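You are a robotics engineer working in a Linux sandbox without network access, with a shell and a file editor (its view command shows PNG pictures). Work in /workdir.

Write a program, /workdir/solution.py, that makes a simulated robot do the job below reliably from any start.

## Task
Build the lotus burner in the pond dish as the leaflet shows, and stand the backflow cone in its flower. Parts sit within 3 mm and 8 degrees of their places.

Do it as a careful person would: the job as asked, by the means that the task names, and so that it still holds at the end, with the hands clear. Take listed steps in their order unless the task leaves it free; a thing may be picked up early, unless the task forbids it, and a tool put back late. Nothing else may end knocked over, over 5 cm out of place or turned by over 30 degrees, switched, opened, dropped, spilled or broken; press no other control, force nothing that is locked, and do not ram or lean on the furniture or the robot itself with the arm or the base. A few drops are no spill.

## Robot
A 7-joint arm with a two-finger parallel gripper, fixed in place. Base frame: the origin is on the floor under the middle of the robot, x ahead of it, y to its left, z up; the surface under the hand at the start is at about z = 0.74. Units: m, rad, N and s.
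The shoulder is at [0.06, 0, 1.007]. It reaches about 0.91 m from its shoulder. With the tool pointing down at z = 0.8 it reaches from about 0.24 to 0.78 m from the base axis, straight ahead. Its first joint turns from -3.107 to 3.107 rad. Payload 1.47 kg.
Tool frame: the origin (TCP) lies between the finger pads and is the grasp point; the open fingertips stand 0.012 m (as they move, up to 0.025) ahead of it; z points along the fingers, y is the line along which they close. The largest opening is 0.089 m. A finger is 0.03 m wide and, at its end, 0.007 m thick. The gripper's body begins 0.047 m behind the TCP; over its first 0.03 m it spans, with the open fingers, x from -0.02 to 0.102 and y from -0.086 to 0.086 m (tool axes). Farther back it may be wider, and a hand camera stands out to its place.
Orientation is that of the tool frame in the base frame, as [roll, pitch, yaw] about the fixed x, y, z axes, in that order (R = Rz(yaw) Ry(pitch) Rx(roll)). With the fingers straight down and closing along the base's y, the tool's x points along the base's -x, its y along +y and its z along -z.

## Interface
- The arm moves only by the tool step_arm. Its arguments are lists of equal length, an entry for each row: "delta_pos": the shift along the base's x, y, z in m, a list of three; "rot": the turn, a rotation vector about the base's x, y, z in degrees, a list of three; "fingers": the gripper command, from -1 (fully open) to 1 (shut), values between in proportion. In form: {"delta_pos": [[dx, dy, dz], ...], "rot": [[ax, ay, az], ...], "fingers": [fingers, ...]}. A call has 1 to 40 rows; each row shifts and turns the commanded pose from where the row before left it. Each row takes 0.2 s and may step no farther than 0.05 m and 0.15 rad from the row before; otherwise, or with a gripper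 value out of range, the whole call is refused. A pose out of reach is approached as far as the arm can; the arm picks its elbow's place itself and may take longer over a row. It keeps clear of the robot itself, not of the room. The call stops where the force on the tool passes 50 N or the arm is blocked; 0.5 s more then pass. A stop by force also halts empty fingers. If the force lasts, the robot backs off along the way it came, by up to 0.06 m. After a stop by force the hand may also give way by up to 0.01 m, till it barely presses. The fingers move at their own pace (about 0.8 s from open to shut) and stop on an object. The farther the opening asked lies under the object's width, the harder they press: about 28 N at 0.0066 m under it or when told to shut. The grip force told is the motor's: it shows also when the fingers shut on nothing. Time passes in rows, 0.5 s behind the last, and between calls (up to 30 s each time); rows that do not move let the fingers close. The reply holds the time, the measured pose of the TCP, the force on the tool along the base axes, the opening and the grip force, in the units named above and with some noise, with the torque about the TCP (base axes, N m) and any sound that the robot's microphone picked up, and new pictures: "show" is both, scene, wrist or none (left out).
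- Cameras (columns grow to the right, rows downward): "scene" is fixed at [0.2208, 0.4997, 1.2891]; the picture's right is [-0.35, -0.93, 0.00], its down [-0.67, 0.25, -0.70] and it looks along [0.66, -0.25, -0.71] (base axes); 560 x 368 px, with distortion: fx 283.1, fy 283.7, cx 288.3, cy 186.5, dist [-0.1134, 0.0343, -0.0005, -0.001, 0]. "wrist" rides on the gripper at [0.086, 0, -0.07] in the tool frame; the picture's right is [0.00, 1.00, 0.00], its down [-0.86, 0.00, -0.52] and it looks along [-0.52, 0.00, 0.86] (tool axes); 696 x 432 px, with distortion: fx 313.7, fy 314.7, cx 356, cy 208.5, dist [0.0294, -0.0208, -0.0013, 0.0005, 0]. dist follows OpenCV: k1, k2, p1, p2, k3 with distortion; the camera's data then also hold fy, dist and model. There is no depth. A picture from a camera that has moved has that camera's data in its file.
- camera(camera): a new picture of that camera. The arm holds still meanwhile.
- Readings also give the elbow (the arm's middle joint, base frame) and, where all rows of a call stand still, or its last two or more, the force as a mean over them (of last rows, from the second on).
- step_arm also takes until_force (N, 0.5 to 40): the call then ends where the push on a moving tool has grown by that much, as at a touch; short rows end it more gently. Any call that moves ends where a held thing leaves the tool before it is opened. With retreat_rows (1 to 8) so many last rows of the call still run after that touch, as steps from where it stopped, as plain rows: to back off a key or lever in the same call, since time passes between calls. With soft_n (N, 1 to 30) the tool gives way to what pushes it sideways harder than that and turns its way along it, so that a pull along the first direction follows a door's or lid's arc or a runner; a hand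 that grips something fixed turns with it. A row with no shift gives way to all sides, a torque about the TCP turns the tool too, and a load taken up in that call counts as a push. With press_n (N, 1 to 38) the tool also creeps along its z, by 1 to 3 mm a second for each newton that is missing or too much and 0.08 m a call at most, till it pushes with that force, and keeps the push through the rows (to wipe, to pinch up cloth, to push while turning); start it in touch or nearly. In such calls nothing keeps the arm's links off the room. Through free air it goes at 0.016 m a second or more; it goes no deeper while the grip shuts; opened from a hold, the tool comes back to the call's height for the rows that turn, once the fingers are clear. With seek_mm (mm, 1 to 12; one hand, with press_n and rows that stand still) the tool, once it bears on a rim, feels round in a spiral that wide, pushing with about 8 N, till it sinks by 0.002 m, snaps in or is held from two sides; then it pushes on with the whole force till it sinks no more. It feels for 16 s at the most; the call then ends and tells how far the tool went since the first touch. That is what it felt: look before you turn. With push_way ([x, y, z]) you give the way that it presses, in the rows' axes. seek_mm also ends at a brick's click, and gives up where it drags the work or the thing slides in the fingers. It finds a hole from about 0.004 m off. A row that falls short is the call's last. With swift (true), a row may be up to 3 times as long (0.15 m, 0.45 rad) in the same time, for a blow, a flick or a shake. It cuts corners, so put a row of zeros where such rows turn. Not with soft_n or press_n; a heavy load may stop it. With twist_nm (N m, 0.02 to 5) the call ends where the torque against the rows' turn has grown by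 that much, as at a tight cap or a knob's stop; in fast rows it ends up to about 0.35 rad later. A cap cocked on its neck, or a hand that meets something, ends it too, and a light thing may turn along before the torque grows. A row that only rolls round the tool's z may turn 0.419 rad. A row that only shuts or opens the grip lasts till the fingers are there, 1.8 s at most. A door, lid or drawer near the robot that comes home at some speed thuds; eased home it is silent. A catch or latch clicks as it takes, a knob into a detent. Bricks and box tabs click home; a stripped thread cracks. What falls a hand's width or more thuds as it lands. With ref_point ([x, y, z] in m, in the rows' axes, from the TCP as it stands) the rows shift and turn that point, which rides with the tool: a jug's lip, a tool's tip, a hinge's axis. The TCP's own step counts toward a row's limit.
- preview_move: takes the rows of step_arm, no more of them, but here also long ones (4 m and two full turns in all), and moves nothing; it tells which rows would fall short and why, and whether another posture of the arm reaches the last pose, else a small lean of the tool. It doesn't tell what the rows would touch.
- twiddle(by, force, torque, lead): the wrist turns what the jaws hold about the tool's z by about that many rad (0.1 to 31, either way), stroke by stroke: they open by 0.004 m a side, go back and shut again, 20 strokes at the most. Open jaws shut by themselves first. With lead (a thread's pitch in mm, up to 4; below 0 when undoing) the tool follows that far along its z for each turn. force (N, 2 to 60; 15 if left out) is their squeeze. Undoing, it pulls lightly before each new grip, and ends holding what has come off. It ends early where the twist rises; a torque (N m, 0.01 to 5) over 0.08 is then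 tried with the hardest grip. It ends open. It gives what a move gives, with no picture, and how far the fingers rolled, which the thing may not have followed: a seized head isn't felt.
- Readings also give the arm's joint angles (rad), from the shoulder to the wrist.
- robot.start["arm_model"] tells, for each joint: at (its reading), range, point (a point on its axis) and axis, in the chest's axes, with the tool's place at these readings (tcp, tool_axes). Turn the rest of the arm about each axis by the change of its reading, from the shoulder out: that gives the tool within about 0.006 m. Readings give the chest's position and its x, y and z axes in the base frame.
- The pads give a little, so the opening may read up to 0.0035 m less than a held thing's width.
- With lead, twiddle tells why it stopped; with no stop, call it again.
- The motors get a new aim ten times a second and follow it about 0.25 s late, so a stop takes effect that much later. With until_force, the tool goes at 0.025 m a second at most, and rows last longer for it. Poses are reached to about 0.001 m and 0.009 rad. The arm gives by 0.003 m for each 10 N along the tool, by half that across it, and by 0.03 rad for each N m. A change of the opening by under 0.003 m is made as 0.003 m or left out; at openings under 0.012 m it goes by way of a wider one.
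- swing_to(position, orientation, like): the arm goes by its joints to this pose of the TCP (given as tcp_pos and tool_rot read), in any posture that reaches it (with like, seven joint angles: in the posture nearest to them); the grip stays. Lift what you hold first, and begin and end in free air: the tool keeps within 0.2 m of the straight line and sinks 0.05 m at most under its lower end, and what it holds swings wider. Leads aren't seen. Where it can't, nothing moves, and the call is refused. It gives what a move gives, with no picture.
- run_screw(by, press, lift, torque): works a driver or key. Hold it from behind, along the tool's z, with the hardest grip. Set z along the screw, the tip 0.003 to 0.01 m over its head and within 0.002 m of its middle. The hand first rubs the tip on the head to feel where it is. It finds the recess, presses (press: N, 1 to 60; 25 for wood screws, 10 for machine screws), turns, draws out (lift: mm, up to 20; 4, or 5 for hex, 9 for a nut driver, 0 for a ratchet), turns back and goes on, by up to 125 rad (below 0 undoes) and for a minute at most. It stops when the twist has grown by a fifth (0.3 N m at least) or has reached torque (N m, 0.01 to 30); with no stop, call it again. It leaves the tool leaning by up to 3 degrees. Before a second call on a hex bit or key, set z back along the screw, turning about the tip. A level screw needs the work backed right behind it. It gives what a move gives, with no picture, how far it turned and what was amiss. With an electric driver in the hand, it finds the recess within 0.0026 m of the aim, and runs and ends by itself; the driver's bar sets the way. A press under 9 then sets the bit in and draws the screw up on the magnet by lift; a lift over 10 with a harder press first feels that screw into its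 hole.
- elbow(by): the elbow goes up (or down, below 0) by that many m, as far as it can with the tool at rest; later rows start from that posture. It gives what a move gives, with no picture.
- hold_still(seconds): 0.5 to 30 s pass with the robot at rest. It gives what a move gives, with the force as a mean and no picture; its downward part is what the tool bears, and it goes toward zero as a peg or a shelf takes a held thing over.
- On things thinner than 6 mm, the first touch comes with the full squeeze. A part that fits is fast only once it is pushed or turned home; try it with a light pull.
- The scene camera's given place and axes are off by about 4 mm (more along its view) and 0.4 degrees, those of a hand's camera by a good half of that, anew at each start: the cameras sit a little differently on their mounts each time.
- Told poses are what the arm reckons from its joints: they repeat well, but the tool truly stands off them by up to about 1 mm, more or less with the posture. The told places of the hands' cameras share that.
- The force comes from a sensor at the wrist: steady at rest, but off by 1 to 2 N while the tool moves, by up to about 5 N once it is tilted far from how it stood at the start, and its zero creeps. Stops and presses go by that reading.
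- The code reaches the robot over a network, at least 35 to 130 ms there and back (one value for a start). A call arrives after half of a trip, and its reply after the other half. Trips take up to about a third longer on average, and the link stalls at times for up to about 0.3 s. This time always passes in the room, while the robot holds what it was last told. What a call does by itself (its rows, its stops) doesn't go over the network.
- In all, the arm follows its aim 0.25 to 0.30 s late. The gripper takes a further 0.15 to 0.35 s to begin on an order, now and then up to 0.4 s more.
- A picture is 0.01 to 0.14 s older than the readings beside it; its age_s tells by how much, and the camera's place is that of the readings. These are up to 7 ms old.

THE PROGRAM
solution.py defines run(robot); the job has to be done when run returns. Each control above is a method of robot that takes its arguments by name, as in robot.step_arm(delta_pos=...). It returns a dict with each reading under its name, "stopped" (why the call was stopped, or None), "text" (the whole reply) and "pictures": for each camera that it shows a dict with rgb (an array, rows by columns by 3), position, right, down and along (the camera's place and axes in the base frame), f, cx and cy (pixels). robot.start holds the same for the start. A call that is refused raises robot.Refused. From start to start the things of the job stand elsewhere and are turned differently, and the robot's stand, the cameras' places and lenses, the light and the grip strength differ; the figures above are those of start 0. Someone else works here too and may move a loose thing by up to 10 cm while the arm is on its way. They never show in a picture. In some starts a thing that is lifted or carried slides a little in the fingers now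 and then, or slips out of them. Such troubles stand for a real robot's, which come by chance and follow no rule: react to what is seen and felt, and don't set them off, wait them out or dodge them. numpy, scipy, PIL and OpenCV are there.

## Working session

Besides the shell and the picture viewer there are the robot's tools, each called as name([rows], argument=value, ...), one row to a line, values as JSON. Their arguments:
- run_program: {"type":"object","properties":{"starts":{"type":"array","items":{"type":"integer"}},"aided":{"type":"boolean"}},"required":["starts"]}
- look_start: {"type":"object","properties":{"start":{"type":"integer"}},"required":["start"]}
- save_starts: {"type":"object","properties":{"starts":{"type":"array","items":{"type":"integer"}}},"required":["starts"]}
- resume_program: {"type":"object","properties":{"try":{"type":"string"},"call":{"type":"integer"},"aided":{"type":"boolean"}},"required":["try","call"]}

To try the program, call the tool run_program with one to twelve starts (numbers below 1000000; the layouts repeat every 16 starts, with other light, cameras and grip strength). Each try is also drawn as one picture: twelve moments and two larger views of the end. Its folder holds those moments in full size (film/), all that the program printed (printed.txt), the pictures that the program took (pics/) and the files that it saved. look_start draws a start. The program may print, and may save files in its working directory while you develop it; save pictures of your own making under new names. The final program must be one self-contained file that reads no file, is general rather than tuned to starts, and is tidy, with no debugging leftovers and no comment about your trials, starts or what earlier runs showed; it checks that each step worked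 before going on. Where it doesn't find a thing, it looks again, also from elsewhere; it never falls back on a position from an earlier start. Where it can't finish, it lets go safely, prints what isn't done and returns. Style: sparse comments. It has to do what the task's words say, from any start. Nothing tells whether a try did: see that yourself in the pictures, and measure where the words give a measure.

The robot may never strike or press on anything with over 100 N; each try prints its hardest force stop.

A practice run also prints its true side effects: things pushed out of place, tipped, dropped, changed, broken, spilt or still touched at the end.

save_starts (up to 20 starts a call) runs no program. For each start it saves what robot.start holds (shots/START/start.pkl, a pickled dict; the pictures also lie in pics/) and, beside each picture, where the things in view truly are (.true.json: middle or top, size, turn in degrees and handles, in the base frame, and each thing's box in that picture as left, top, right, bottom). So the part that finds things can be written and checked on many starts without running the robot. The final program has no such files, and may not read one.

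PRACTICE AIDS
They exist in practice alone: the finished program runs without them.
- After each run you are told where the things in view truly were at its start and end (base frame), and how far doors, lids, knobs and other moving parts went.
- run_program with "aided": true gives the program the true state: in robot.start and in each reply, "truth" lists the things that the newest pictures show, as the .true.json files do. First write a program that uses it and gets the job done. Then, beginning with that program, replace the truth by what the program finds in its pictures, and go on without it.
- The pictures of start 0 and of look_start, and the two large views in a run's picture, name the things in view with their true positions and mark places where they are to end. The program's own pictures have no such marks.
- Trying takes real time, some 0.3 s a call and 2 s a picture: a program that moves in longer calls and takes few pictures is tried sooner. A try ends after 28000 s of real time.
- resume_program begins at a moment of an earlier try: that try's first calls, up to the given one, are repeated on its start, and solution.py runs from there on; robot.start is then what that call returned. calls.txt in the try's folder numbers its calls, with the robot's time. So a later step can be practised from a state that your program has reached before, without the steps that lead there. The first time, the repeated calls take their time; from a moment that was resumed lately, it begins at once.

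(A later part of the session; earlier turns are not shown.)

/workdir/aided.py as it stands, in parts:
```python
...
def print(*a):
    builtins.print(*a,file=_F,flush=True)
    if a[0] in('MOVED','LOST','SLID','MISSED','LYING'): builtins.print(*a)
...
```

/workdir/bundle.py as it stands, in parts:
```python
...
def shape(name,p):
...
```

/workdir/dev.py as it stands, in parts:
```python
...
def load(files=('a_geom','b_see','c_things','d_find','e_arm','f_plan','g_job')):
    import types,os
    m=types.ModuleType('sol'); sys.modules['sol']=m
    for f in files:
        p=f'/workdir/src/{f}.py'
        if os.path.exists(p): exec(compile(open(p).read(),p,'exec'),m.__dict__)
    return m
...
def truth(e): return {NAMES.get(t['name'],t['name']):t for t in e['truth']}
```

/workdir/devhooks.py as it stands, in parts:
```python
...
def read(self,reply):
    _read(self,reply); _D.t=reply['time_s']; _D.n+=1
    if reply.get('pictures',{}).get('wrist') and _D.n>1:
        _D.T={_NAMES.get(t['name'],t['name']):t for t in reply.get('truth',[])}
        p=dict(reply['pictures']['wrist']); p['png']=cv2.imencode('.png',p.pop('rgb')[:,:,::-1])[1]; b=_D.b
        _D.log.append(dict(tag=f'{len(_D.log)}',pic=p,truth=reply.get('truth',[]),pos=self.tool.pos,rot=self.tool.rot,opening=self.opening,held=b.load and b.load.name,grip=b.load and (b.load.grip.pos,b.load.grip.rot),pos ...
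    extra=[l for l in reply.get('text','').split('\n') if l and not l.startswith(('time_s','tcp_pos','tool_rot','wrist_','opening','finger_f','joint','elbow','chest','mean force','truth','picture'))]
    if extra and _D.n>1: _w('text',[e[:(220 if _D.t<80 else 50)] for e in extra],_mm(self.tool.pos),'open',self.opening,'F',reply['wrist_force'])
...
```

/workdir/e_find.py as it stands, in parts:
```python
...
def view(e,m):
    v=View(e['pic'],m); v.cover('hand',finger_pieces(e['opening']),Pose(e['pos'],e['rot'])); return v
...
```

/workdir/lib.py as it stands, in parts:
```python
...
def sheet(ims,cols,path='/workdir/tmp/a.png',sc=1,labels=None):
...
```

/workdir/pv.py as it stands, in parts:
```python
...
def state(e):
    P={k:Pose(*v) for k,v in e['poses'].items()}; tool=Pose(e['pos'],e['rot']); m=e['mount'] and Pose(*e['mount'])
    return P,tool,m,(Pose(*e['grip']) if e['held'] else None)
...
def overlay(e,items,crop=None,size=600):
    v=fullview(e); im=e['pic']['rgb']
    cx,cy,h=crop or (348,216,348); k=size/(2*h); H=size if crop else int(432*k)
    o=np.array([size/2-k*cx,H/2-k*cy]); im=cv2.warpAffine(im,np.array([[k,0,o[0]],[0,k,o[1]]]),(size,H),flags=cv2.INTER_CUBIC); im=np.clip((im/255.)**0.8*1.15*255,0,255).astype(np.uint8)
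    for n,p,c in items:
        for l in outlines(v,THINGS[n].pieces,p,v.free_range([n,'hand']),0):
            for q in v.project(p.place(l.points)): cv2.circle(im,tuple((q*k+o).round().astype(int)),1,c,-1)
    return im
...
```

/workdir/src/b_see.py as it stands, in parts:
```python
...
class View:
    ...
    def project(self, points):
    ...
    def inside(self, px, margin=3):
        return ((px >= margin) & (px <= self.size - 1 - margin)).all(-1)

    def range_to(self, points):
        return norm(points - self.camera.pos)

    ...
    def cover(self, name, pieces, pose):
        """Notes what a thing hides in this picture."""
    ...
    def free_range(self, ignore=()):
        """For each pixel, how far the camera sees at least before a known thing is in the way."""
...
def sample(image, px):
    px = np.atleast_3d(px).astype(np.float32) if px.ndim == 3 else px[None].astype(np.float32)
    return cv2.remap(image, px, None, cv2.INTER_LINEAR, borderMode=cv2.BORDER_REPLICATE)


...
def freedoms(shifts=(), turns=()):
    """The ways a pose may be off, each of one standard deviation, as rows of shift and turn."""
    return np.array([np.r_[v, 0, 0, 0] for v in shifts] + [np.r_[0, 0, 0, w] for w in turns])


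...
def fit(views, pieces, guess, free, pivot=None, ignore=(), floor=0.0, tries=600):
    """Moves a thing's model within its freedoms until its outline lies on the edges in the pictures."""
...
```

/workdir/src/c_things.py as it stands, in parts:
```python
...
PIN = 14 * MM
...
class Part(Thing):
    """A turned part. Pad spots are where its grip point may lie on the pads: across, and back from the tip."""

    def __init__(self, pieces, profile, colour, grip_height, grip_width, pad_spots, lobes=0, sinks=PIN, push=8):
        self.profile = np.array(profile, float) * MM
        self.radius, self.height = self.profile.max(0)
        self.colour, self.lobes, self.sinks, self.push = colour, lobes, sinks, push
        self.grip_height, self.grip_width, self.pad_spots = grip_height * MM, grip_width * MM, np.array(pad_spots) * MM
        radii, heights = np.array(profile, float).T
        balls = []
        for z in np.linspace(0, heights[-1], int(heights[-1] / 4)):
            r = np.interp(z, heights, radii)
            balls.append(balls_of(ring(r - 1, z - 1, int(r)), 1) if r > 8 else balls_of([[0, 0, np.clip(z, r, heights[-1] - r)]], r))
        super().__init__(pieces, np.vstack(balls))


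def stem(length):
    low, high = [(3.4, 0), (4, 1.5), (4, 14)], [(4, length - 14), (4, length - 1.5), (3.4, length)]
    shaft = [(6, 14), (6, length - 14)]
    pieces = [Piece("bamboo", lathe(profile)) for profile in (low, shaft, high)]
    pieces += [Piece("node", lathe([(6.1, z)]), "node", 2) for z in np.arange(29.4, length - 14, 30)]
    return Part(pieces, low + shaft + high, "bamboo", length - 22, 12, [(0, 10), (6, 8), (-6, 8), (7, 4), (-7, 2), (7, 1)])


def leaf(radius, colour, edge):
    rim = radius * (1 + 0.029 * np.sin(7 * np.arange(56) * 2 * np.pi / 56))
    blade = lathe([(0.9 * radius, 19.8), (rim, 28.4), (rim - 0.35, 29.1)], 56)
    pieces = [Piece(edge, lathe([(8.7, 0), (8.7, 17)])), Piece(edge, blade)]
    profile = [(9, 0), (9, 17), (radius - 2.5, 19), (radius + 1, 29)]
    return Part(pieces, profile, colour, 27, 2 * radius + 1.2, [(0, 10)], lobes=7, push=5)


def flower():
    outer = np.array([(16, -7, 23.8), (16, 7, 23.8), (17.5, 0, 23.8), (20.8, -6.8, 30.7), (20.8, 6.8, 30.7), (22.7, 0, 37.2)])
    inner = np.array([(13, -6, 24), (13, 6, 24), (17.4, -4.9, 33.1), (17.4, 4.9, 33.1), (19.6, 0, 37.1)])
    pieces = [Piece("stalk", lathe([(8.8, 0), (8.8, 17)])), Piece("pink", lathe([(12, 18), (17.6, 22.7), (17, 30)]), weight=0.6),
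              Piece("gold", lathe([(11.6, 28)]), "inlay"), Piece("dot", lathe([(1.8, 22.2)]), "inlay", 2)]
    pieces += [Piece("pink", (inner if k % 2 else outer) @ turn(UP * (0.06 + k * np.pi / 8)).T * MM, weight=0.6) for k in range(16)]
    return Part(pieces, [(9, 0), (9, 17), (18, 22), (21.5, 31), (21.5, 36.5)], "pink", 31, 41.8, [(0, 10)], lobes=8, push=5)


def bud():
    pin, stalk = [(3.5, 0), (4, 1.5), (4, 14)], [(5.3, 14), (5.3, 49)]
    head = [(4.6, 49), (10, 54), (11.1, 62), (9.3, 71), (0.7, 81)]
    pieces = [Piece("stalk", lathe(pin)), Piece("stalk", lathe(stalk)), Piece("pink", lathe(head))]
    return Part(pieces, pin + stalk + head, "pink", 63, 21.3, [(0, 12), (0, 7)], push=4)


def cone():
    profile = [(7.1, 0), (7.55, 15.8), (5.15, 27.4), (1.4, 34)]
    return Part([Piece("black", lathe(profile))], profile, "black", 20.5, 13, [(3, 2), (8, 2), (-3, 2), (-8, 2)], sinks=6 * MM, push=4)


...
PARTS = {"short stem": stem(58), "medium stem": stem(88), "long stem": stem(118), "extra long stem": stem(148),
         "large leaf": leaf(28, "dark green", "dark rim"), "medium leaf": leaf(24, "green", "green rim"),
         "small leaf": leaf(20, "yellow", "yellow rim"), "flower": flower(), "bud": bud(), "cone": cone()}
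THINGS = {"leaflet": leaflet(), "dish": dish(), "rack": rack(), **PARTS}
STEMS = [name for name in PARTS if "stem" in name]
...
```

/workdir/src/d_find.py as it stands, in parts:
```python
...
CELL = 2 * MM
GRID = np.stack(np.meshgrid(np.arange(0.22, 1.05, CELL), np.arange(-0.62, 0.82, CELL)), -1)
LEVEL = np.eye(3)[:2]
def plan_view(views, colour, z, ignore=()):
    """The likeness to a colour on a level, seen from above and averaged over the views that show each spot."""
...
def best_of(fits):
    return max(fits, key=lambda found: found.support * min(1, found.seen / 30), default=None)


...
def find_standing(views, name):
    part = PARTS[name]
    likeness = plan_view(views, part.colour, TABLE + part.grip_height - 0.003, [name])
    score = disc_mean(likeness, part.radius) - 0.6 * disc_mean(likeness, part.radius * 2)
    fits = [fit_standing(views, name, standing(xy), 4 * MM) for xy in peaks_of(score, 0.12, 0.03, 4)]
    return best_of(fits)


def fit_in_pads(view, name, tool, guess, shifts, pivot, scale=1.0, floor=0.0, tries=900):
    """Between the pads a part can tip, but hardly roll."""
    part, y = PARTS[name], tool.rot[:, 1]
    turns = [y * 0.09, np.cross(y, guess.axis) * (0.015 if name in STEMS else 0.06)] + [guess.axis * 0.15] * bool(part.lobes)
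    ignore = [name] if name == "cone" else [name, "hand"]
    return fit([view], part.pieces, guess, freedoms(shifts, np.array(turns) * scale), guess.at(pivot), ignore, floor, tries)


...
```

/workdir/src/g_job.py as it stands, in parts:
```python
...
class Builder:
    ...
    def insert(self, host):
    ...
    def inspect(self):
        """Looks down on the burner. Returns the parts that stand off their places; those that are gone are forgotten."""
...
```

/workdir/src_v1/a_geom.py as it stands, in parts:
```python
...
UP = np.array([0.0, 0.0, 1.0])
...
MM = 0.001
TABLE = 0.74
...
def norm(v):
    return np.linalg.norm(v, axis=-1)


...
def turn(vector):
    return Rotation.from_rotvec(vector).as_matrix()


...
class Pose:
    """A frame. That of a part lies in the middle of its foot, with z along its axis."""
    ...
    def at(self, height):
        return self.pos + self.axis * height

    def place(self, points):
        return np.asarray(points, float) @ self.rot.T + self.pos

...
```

View /workdir/runs/017_start110/film/11_465s.png

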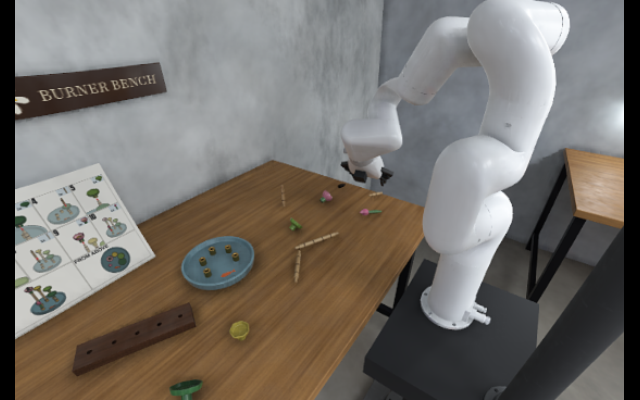

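```bash
cd /workdir && export OMP_NUM_THREADS=1 OPENBLAS_NUM_THREADS=1
python3 - <<'E'
def sub(p,a,b):
    s=open(p).read(); assert s.count(a)==1,(p,a,s.count(a)); open(p,'w').write(s.replace(a,b))
p='src/c_things.py'
sub(p,'''    """A turned part. Pad spots are where its grip point may lie on the pads: across, and back from the tip."""

    def __init__(self, pieces, profile, colour, grip_height, grip_width, pad_spots, lobes=0, sinks=PIN, push=8):''','''    """A turned part. Pad spots are where its grip point may lie on the pads: across, and back from the tip.
    Rest is its tilt in degrees when it has fallen over."""

    def __init__(self, pieces, profile, colour, grip_height, grip_width, pad_spots, rest, lobes=0, sinks=PIN, push=8):''')
sub(p,'''self.colour, self.lobes, self.sinks, self.push = colour, lobes, sinks, push''','''self.colour, self.rest, self.lobes, self.sinks, self.push = colour, np.radians(rest), lobes, sinks, push''')
sub(p,'''        super().__init__(pieces, np.vstack(balls))
''','''        super().__init__(pieces, np.vstack(balls))

    def lying(self, xy, heading, level):
        """Its pose when it lies on a level with its middle over xy."""
        rot = turn(UP * heading) @ turn([0, self.rest, 0])
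        rise = (self.profile @ [np.sin(self.rest), -np.cos(self.rest)]).max()
        return Pose(np.r_[xy - rot[:2, 2] * self.height / 2, level + rise], rot)
''')
sub(p,'(-7, 2), (7, 1)])','(-7, 2), (7, 1)], 90)')
sub(p,'def leaf(radius, colour, edge):','def leaf(radius, colour, edge, rest):')
sub(p,'[(0, 10)], lobes=7','[(0, 10)], rest, lobes=7')
sub(p,'[(0, 10)], lobes=8','[(0, 10)], 69, lobes=8')
sub(p,'[(0, 12), (0, 7)], push','[(0, 12), (0, 7)], 84.5, push')
sub(p,'(-8, 2)], sinks','(-8, 2)], 93, sinks')
sub(p,'"dark rim"), "medium leaf": leaf(24, "green", "green rim"),','"dark rim", 48), "medium leaf": leaf(24, "green", "green rim", 56),')
sub(p,'"yellow rim"), "flower"','"yellow rim", 65), "flower"')
sub('src/d_find.py','''def fit_in_pads(''','''def fit_lying(views, name, guess, shift=2 * MM, tries=300):
    part = PARTS[name]
    turns = [UP * 2.5 * shift / part.height, np.cross(UP, guess.axis) * 0.02] + [guess.axis * 2.0 / max(part.lobes, 1)] * bool(part.lobes)
    return fit(views, part.pieces, guess, freedoms([*LEVEL * shift, UP * 0.5 * MM], turns), guess.at(part.height / 2), [name], tries=tries)


def find_lying(views, name, level):
    """Matches a fallen part's shape, as seen from above, in all headings."""
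    part = PARTS[name]
    solids = [(part.colour if "leaf" in name else piece.colour, piece.points) for piece in part.pieces if piece.role == "solid"]
    z = part.lying(np.zeros(2), 0, level).at(part.height / 2)[2]
    maps = {colour: plan_view(views, colour, z, [name]) for colour in dict(solids)}
    matches = []
    for heading in np.radians(np.arange(0, 180, 4) if name in STEMS else np.arange(0, 360, 15)):
        pose, shapes = part.lying(np.zeros(2), heading, level), {colour: np.zeros((91, 91), np.float32) for colour in maps}
        for colour, points in solids:
            cv2.fillConvexPoly(shapes[colour], cv2.convexHull(np.round(pose.place(points)[:, :2] / CELL + 45).astype(np.int32)), 1)
        halos = {colour: cv2.dilate(shape, np.ones((9, 9))) - shape for colour, shape in shapes.items()}
        score = sum(cv2.filter2D(maps[colour], -1, shape - halos[colour] * shape.sum() / halos[colour].sum()) for colour, shape in shapes.items())
        matches += [(score.max() / sum(shapes.values()).sum(), GRID.reshape(-1, 2)[score.argmax()], heading)]
    matches = sorted(matches, key=lambda match: -match[0])[:24 if "leaf" in name else 8]
    fits = [fit_lying(views, name, part.lying(xy, heading, level), 4 * MM, 150) for score, xy, heading in matches if score > 0.05]
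    return best_of(fits)


def fit_in_pads(''')
E
cat > e_lie.py <<'E'
from pv import *
from multiprocessing import Pool
def one(s):
    L=log(f'017_start{s}'); m=state(L[6])[2]; T={}; out=[]; ims=[]
    for e in L: T.update(truth(e))
    k0=[i for i,e in enumerate(L) if norm(e['pos']-[.52,.38,1.06])<.003][-1]; P0=state(L[k0])[0]
    def cv(e):
        v=view(e,m)
        for n in('dish','rack','leaflet'):
            if n in P0: v.cover(n,THINGS[n].pieces,P0[n])
        return v
    far=[cv(e) for e in L[k0:k0+8]]
    for n in [n for n in PARTS if any(k in n for k in sys.argv[1].split(','))]:
        t=T[n]; c=np.array(t['centre'])
        if c[2]<.7: continue
        vis=lambda v:v.inside(v.project(c),15) and sample(v.free_range(),v.project(c)[None])[0,0]>v.range_to(c)
        near=sorted([i for i in range(k0+8,len(L))],key=lambda i:norm(np.array(L[i]['pic']['position'])-c))[:1]
        for lab,V,e in [('far',far[:3] if any(map(vis,far[:3])) else far,None)]+[('near',[cv(L[i])],L[i]) for i in near if vis(cv(L[i]))]:
            # hide the other lost things, as only one is lost at a time
            for v in V:
                for o in PARTS:
                    v.covers.pop(o,None)
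                    if o!=n and (o,s) in KN: v.cover(o,PARTS[o].pieces,KN[o,s])
            t0=time.time(); a=find_standing(V,n); b=find_lying(V,n,TABLE); d=lambda f:f"{f.support:.2f}/{f.seen:.0f} e{norm(f.pose.at(PARTS[n].height/2)-c)*1000:.0f}" if f else 'None'
            w=best_of([f for f in(a,b) if f]); bad=w is None or norm(w.pose.at(PARTS[n].height/2)-c)>.005 or (w is b)!=(t['tilt']>20)
            out.append(f"{s} {n:15s} t{t['tilt']:2d} {lab:4s} st {d(a):14s} ly {d(b):14s} {time.time()-t0:.0f}s"+' !!!'*int(bad))
            if not bad: R[n,s]=w.pose
            if e and w:
                q=V[0].project(c); ims.append(overlay(dict(e,poses={}),[(n,w.pose,(255,0,0))],(*q,max(35,PARTS[n].height*.65*314/V[0].range_to(c))),200))
    return out,ims,{k:(p.pos,p.rot) for k,p in R.items()}
import os
R={}; KN={k:Pose(*p) for k,p in pickle.load(open('tmp/kn.pkl','rb')).items()} if os.path.exists('tmp/kn.pkl') else {}
if __name__=='__main__':
    with Pool(2) as p: res=p.map(one,(108,109,110,111))
    out=sum([r[0] for r in res],[]); print('\n'.join(l for l in out if '!!!' in l or 'all' in sys.argv)); print(len(out),'cases')
    sheet(sum([r[1] for r in res],[]),7,'tmp/a.png'); K={k:(p.pos,p.rot) for k,p in KN.items()}
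    for r in res: K.update(r[2])
    pickle.dump(K,open('tmp/kn.pkl','wb'))
E
time python3 e_lie.py leaf,flower,bud,cone all
```

```text
108 large leaf      t48 far  st 0.61/55 e7     ly 0.81/54 e2     1s
108 large leaf      t48 near st 0.46/84 e4     ly 0.87/80 e3     1s
108 medium leaf     t56 far  st 0.43/81 e11    ly 0.84/77 e2     1s
108 medium leaf     t56 near st 0.21/69 e5     ly 0.79/65 e1     1s
108 small leaf      t 0 far  st 0.81/36 e3     ly 0.62/35 e14    1s
108 small leaf      t 0 near st 0.84/53 e2     ly 0.59/52 e11    1s
108 flower          t69 far  st 0.19/60 e17    ly 0.48/50 e1     2s
108 flower          t69 near st 0.17/107 e18   ly 0.50/64 e1     1s
108 bud             t85 far  st 0.48/34 e33    ly 0.72/55 e3     1s
108 bud             t85 near st 0.31/57 e40    ly 0.74/86 e2     1s
108 cone            t93 far  st 0.27/36 e14    ly 0.58/47 e2     1s
108 cone            t93 near st 0.19/25 e257   ly 0.31/21 e284   0s !!!
109 large leaf      t 0 far  st 0.84/83 e1     ly 0.46/76 e11    1s
109 large leaf      t 0 near st 0.86/81 e0     ly 0.81/80 e8     1s
109 medium leaf     t 0 far  st 0.85/79 e2     ly 0.55/76 e10    1s
109 medium leaf     t 0 near st 0.86/67 e1     ly 0.58/66 e14    1s
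109 small leaf      t65 far  st 0.32/35 e4     ly 0.68/34 e1     1s
109 small leaf      t65 near st 0.30/59 e8     ly 0.76/58 e0     1s
109 flower          t69 far  st 0.19/120 e4    ly 0.52/78 e1     5s
109 flower          t69 near st 0.18/90 e21    ly 0.55/91 e2     1s
109 bud             t84 far  st 0.23/68 e38    ly 0.81/97 e1     1s
109 bud             t84 near st 0.29/55 e35    ly 0.77/85 e0     1s
109 cone            t94 far  st 0.26/19 e14    ly 0.66/30 e3     1s
109 cone            t94 near st 0.45/26 e15    ly 0.63/38 e1     0s
110 large leaf      t48 far  st 0.67/55 e9     ly 0.88/56 e2     1s
110 medium leaf     t56 far  st 0.37/80 e13    ly 0.80/93 e2     1s
110 medium leaf     t56 near st 0.47/72 e12    ly 0.86/63 e2     1s
110 small leaf      t 0 far  st 0.80/36 e3     ly 0.61/34 e13    1s
110 small leaf      t 0 near st 0.84/67 e1     ly 0.41/65 e8     1s
110 flower          t69 far  st 0.17/100 e6    ly 0.51/80 e1     2s
110 bud             t84 far  st 0.30/51 e45    ly 0.60/54 e1     1s
110 bud             t84 near st 0.33/56 e36    ly 0.65/96 e1     1s
110 cone            t93 far  st 0.38/36 e15    ly 0.65/44 e3     1s
110 cone            t93 near st 0.43/30 e141   ly 0.56/39 e1     0s
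111 large leaf      t 0 far  st 0.82/54 e2     ly 0.84/54 e8     1s !!!
111 large leaf      t 0 near st 0.89/80 e1     ly 0.79/80 e8     1s
111 medium leaf     t56 far  st 0.31/76 e5     ly 0.85/72 e2     1s
111 medium leaf     t56 near st 0.28/80 e12    ly 0.87/71 e1     1s
111 small leaf      t 0 far  st 0.75/36 e2     ly 0.61/34 e10    1s
111 small leaf      t 0 near st 0.84/68 e1     ly 0.41/66 e8     1s
111 flower          t69 far  st 0.20/97 e12    ly 0.21/67 e133   2s !!!
111 flower          t69 near st 0.17/84 e14    ly 0.57/54 e1     1s
111 bud             t85 far  st 0.26/59 e40    ly 0.84/97 e2     1s
111 cone            t93 far  st 0.53/33 e14    ly 0.65/39 e2     1s
44 cases
real	0m28.167s
user	0m50.571s
sys	0m1.169s
```

```bash
cd /workdir && export OMP_NUM_THREADS=1 OPENBLAS_NUM_THREADS=1; cp tmp/a.png tmp/b.png; time python3 e_lie.py stem all; python3 -c "
import cv2,numpy as np
a,b=cv2.imread('tmp/a.png'),cv2.imread('tmp/b.png'); cv2.imwrite('tmp/a.png',np.vstack([b,a]))"
```

```text
108 short stem      t 0 far  st 0.29/53 e292   ly 0.59/74 e297   1s !!!
108 medium stem     t 0 far  st 0.09/45 e215   ly 0.58/132 e565  1s !!!
108 long stem       t90 far  st 0.21/25 e434   ly 0.60/196 e3    1s
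108 long stem       t90 near st 0.11/82 e155   ly 0.55/147 e1    1s
108 extra long stem t 0 far  st 0.11/186 e481  ly 0.48/242 e460  1s !!!
109 short stem      t 0 far  st 0.23/52 e375   ly 0.45/105 e424  1s !!!
109 long stem       t90 far  st 0.19/31 e547   ly 0.54/196 e1    1s
110 short stem      t90 far  st 0.28/27 e329   ly 0.51/41 e492   1s !!!
110 medium stem     t 0 far  st 0.20/64 e337   ly 0.63/64 e307   1s !!!
110 long stem       t90 far  st 0.18/53 e123   ly 0.62/87 e1     1s
110 extra long stem t90 far  st 0.12/79 e131   ly 0.54/155 e2    1s
111 short stem      t 0 far  st 0.28/28 e203   ly 0.60/76 e434   1s !!!
111 short stem      t 0 near st 0.30/32 e418   ly 0.43/66 e220   1s !!!
111 medium stem     t 0 far  st 0.38/19 e680   ly 0.61/118 e95   1s !!!
111 long stem       t90 far  st 0.29/44 e438   ly 0.64/97 e3     1s
111 long stem       t90 near st 0.09/110 e60   ly 0.72/144 e2    1s
111 extra long stem t90 far  st 0.18/80 e648   ly 0.65/200 e3    1s
17 cases
real	0m13.950s
user	0m21.863s
sys	0m0.610s
```

View /workdir/tmp/a.png

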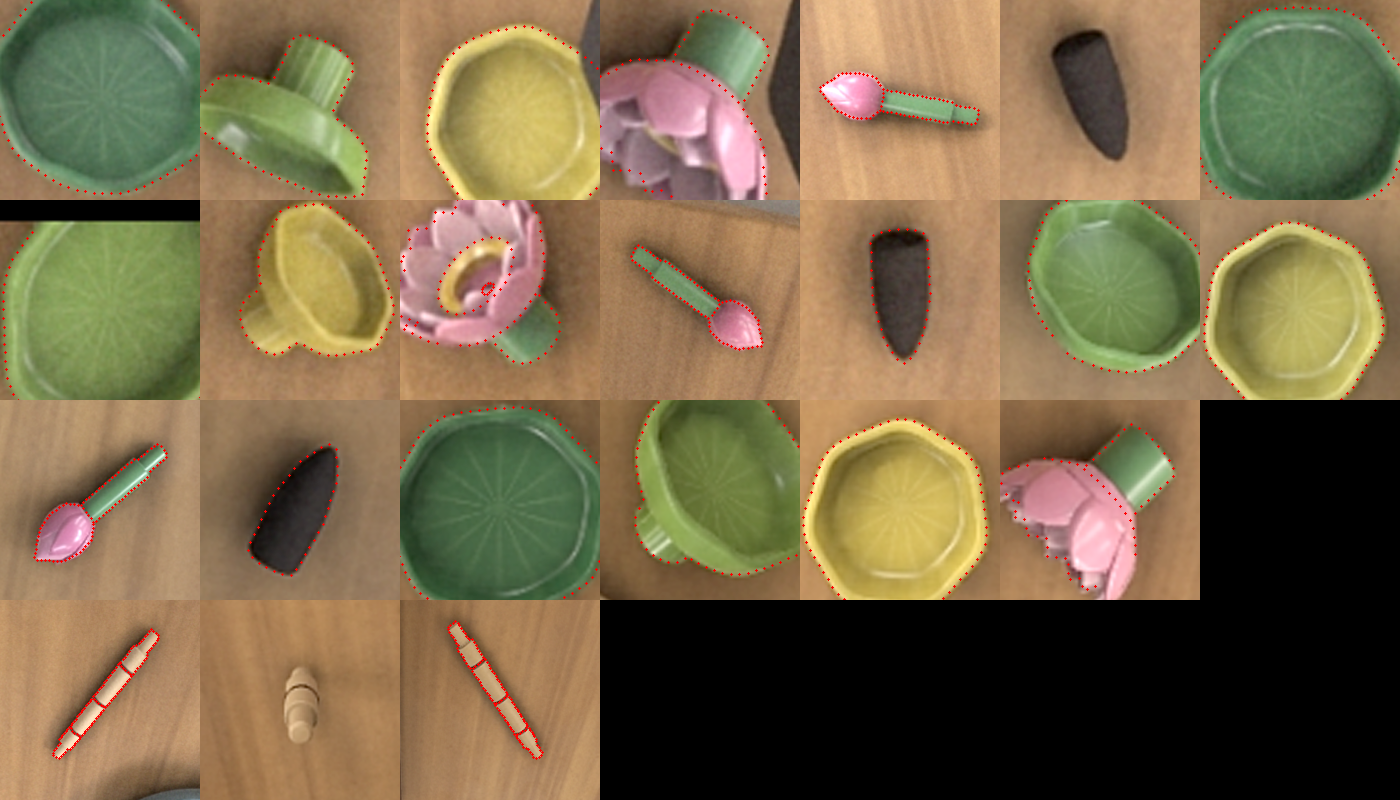

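```bash
cd /workdir && export OMP_NUM_THREADS=1 OPENBLAS_NUM_THREADS=1; python3 - <<'E'
def sub(p,a,b):
    s=open(p).read(); assert s.count(a)==1,(p,a,s.count(a)); open(p,'w').write(s.replace(a,b))
sub('src/d_find.py','''    likeness = plan_view(views, part.colour, TABLE + part.grip_height - 0.003, [name])
''','''    heights = np.linspace(0.012, part.height - 0.004, 5) if name in STEMS else [part.grip_height - 0.003]
    likeness = np.mean([plan_view(views, part.colour, TABLE + z, [name]) for z in heights], 0)
''')
E
python3 e_lie.py stem all | grep -v "t90.*e[0-3] *[0-9]s$"
cat > tmp/lk.py <<'E'
import sys; sys.path.insert(0,'/workdir')
from pv import *
ims=[]
for s,k in((108,1),(111,1),(110,2)):
    L=log(f'017_start{s}'); k0=[i for i,e in enumerate(L) if norm(e['pos']-[.52,.38,1.06])<.003][-1]; e=L[k0+k]; v=view(e,None)
    ims+=[e['pic']['rgb'][:330],(v.likeness('bamboo')[:330]*255).astype(np.uint8)]
sheet(ims,2,'tmp/a.png')
E
python3 tmp/lk.py
```

```text
108 short stem      t 0 far  st 0.28/47 e292   ly 0.27/41 e224   2s !!!
108 medium stem     t 0 far  st 0.18/88 e573   ly 0.22/64 e467   2s !!!
108 extra long stem t 0 far  st 0.13/181 e434  ly 0.12/149 e477  2s !!!
109 short stem      t 0 far  st 0.21/29 e857   ly 0.27/57 e570   2s !!!
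110 short stem      t90 far  st 0.27/55 e27    ly 0.25/58 e584   2s !!!
110 medium stem     t 0 far  st 0.25/42 e229   ly 0.21/91 e266   2s !!!
111 short stem      t 0 far  st 0.44/55 e2     ly 0.26/34 e390   2s
111 short stem      t 0 near st 0.54/40 e1     ly 0.29/33 e140   1s
111 medium stem     t 0 far  st 0.26/91 e455   ly 0.18/52 e158   2s !!!
17 cases
```

View /workdir/tmp/a.png

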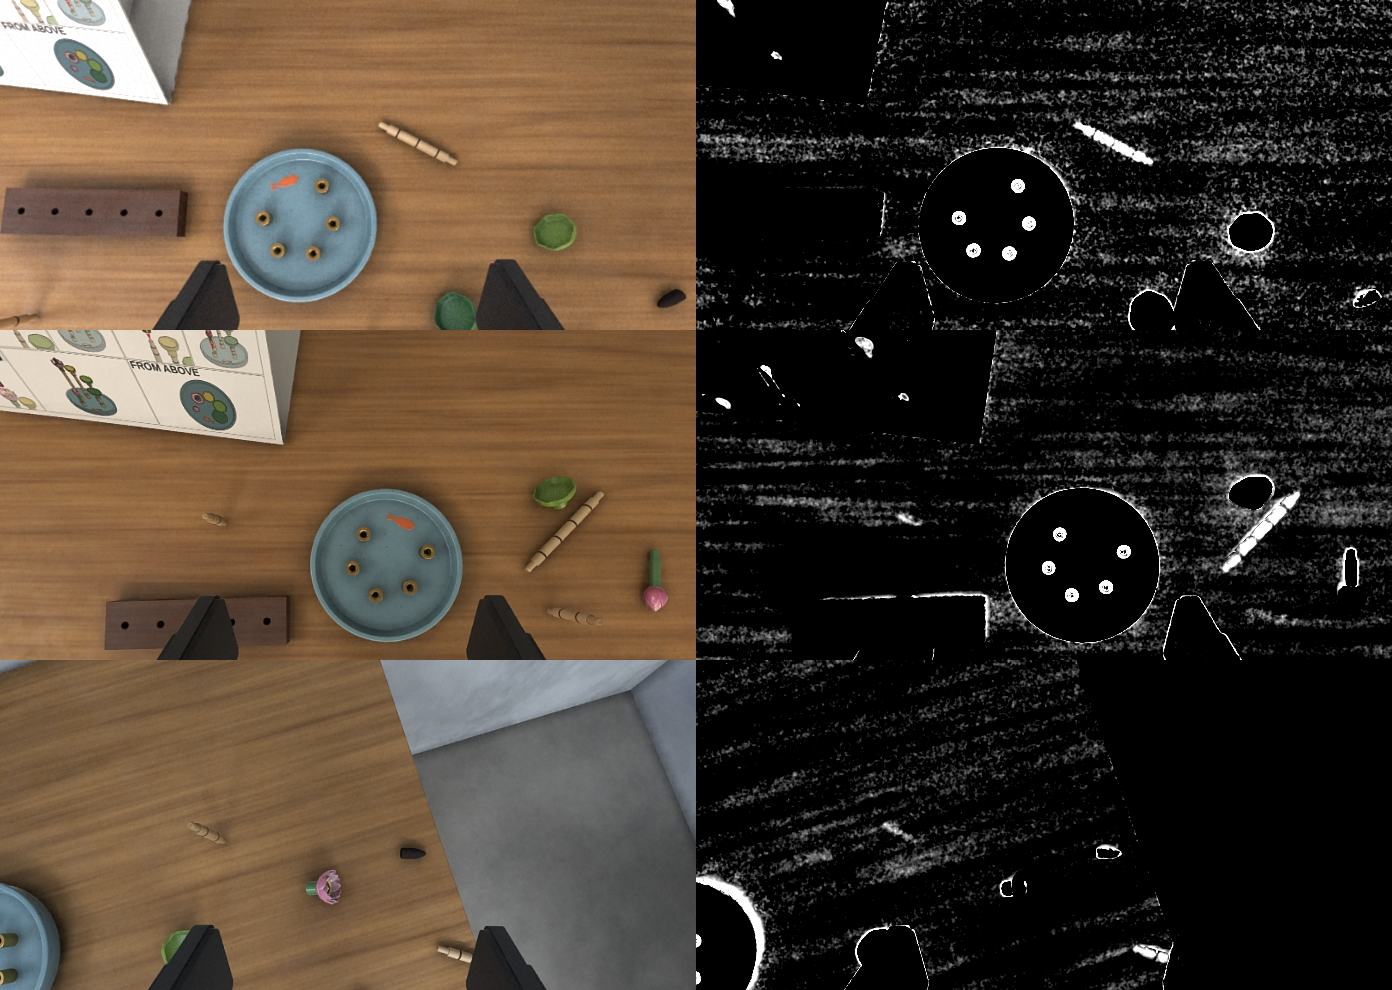

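```bash
cd /workdir && export OMP_NUM_THREADS=1 OPENBLAS_NUM_THREADS=1; python3 - <<'E'
def sub(p,a,b):
    s=open(p).read(); assert s.count(a)==1,(p,a,s.count(a)); open(p,'w').write(s.replace(a,b))
sub('src/d_find.py','''    heights = np.linspace(0.012, part.height - 0.004, 5) if name in STEMS else [part.grip_height - 0.003]
    likeness = np.mean([plan_view(views, part.colour, TABLE + z, [name]) for z in heights], 0)
''','''    likeness = plan_view(views, part.colour, TABLE + part.grip_height - 0.003, [name])
''')
E
cat > sups.py <<'E'
import re,glob,sys,numpy as np,collections
D=collections.defaultdict(list)
for f in sum([glob.glob(f'runs/{b}_start*/trace.txt') for b in sys.argv[1].split(',')],[]):
    t=open(f).read()
    if 'mode drop' in t: continue
    for k,n,s,seen,e in re.findall(r'(fi\w+) ([a-z ]+) sup ([\d.]+) seen (\d+) err\[([^\]]+)\]',t):
        if np.linalg.norm(np.array(e.split(),float))<5: D[k,'stem' if 'stem' in n else n].append((float(s),int(seen)))
for k in sorted(D):
    a=np.array(D[k]); b=a[a[:,1]>=25]; print(*k,len(a),'sup(seen>=25)',np.percentile(b[:,0],[0,5,50]).round(2),'few:',sorted((int(n),float(s)) for s,n in a if n<25)[:5])
E
python3 sups.py 015,017
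```

```text
find_dish dish 14 sup(seen>=25) [0.62 0.67 0.76] few: []
find_standing bud 14 sup(seen>=25) [0.63 0.68 0.78] few: []
find_standing cone 14 sup(seen>=25) [0.58 0.61 0.73] few: [(15, 0.69), (15, 0.8), (16, 0.84), (22, 0.68), (23, 0.76)]
find_standing flower 15 sup(seen>=25) [0.6  0.6  0.64] few: []
find_standing large leaf 14 sup(seen>=25) [0.81 0.82 0.85] few: []
find_standing medium leaf 14 sup(seen>=25) [0.66 0.75 0.84] few: []
find_standing small leaf 14 sup(seen>=25) [0.61 0.66 0.78] few: []
find_stems stem 62 sup(seen>=25) [0.28 0.41 0.56] few: []
fit_bearing bud 2 sup(seen>=25) [0.53 0.53 0.54] few: []Traceback (most recent call last):
  File "/workdir/sups.py", line 9, in <module>
    a=np.array(D[k]); b=a[a[:,1]>=25]; print(*k,len(a),'sup(seen>=25)',np.percentile(b[:,0],[0,5,50]).round(2),'few:',sorted((int(n),float(s)) for s,n in a if n<25)[:5])
                                                                       ~~~~~~~~~~~~~^^^^^^^^^^^^^^^^^
    return _quantile_unchecked(
        a, q, axis, out, overwrite_input, method, keepdims, weights)
    return _ureduce(a,
                    func=_quantile_ureduce_func,
    ...<5 lines>...
                    overwrite_input=overwrite_input,
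                    method=method)
    r = func(a, **kwargs)
    result = _quantile(arr,
                       quantiles=q,
    ...<2 lines>...
                       out=out,
                       weights=wgt)
    slices_having_nans = np.isnan(arr[-1, ...])
                                  ~~~^^^^^^^^^
IndexError: index -1 is out of bounds for axis 0 with size 0
```

```bash
cd /workdir && sed -i 's/np.percentile(b\[:,0\],/np.percentile(b[:,0] if len(b) else [0],/' sups.py; python3 sups.py 015,017 | tail -n +9
```

```text
fit_bearing bud 2 sup(seen>=25) [0.53 0.53 0.54] few: []
fit_bearing cone 2 sup(seen>=25) [0. 0. 0.] few: [(13, 0.8), (15, 0.8)]
fit_bearing large leaf 1 sup(seen>=25) [0.66 0.66 0.66] few: []
fit_bearing medium leaf 2 sup(seen>=25) [0.53 0.53 0.54] few: []
fit_bearing small leaf 2 sup(seen>=25) [0.44 0.45 0.5 ] few: []
fit_bearing stem 10 sup(seen>=25) [0.47 0.48 0.52] few: []
fit_built bud 19 sup(seen>=25) [0.66 0.67 0.77] few: [(0, 0.0), (0, 0.0), (22, 0.81), (23, 0.76), (23, 0.79)]
fit_built cone 19 sup(seen>=25) [0. 0. 0.] few: [(13, 0.53), (14, 0.58), (14, 0.63), (15, 0.69), (16, 0.52)]
fit_built flower 45 sup(seen>=25) [0.5  0.54 0.67] few: []
fit_built large leaf 21 sup(seen>=25) [0.44 0.49 0.65] few: []
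fit_built medium leaf 19 sup(seen>=25) [0.59 0.59 0.69] few: []
fit_built small leaf 19 sup(seen>=25) [0.74 0.75 0.8 ] few: []
fit_built stem 162 sup(seen>=25) [0.36 0.47 0.63] few: [(0, 0.0), (0, 0.0), (0, 0.0), (12, 0.29), (12, 0.56)]
fit_flat dish 300 sup(seen>=25) [0.47 0.64 0.7 ] few: []
fit_flat rack 198 sup(seen>=25) [0.33 0.39 0.62] few: [(4, 0.5), (4, 0.61), (5, 0.58), (16, 0.61), (19, 0.63)]
fit_held bud 54 sup(seen>=25) [0.39 0.43 0.5 ] few: []
fit_held cone 26 sup(seen>=25) [0.61 0.62 0.68] few: [(19, 0.67), (21, 0.85)]
fit_held flower 39 sup(seen>=25) [0.4  0.43 0.49] few: []
fit_held large leaf 44 sup(seen>=25) [0.44 0.45 0.56] few: []
fit_held medium leaf 39 sup(seen>=25) [0.51 0.54 0.6 ] few: []
fit_held small leaf 39 sup(seen>=25) [0.45 0.48 0.55] few: []
fit_held stem 195 sup(seen>=25) [0.3  0.36 0.53] few: []
fit_planted stem 159 sup(seen>=25) [0.24 0.31 0.47] few: [(16, 0.28), (19, 0.5), (20, 0.46)]
fit_standing bud 55 sup(seen>=25) [0.45 0.52 0.68] few: [(0, 0.0), (0, 0.0), (0, 0.0), (2, 0.63), (10, 0.74)]
fit_standing cone 71 sup(seen>=25) [0.71 0.74 0.81] few: [(0, 0.0), (0, 0.0), (0, 0.0), (5, 0.36), (5, 0.75)]
fit_standing flower 80 sup(seen>=25) [0.41 0.52 0.62] few: [(0, 0.0), (0, 0.0), (0, 0.0), (0, 0.0), (0, 0.0)]
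fit_standing large leaf 36 sup(seen>=25) [0.66 0.71 0.8 ] few: []
fit_standing medium leaf 35 sup(seen>=25) [0.71 0.71 0.81] few: [(23, 0.9)]
fit_standing small leaf 41 sup(seen>=25) [0.65 0.67 0.73] few: [(0, 0.0), (0, 0.0), (19, 0.86), (21, 0.81)]
```

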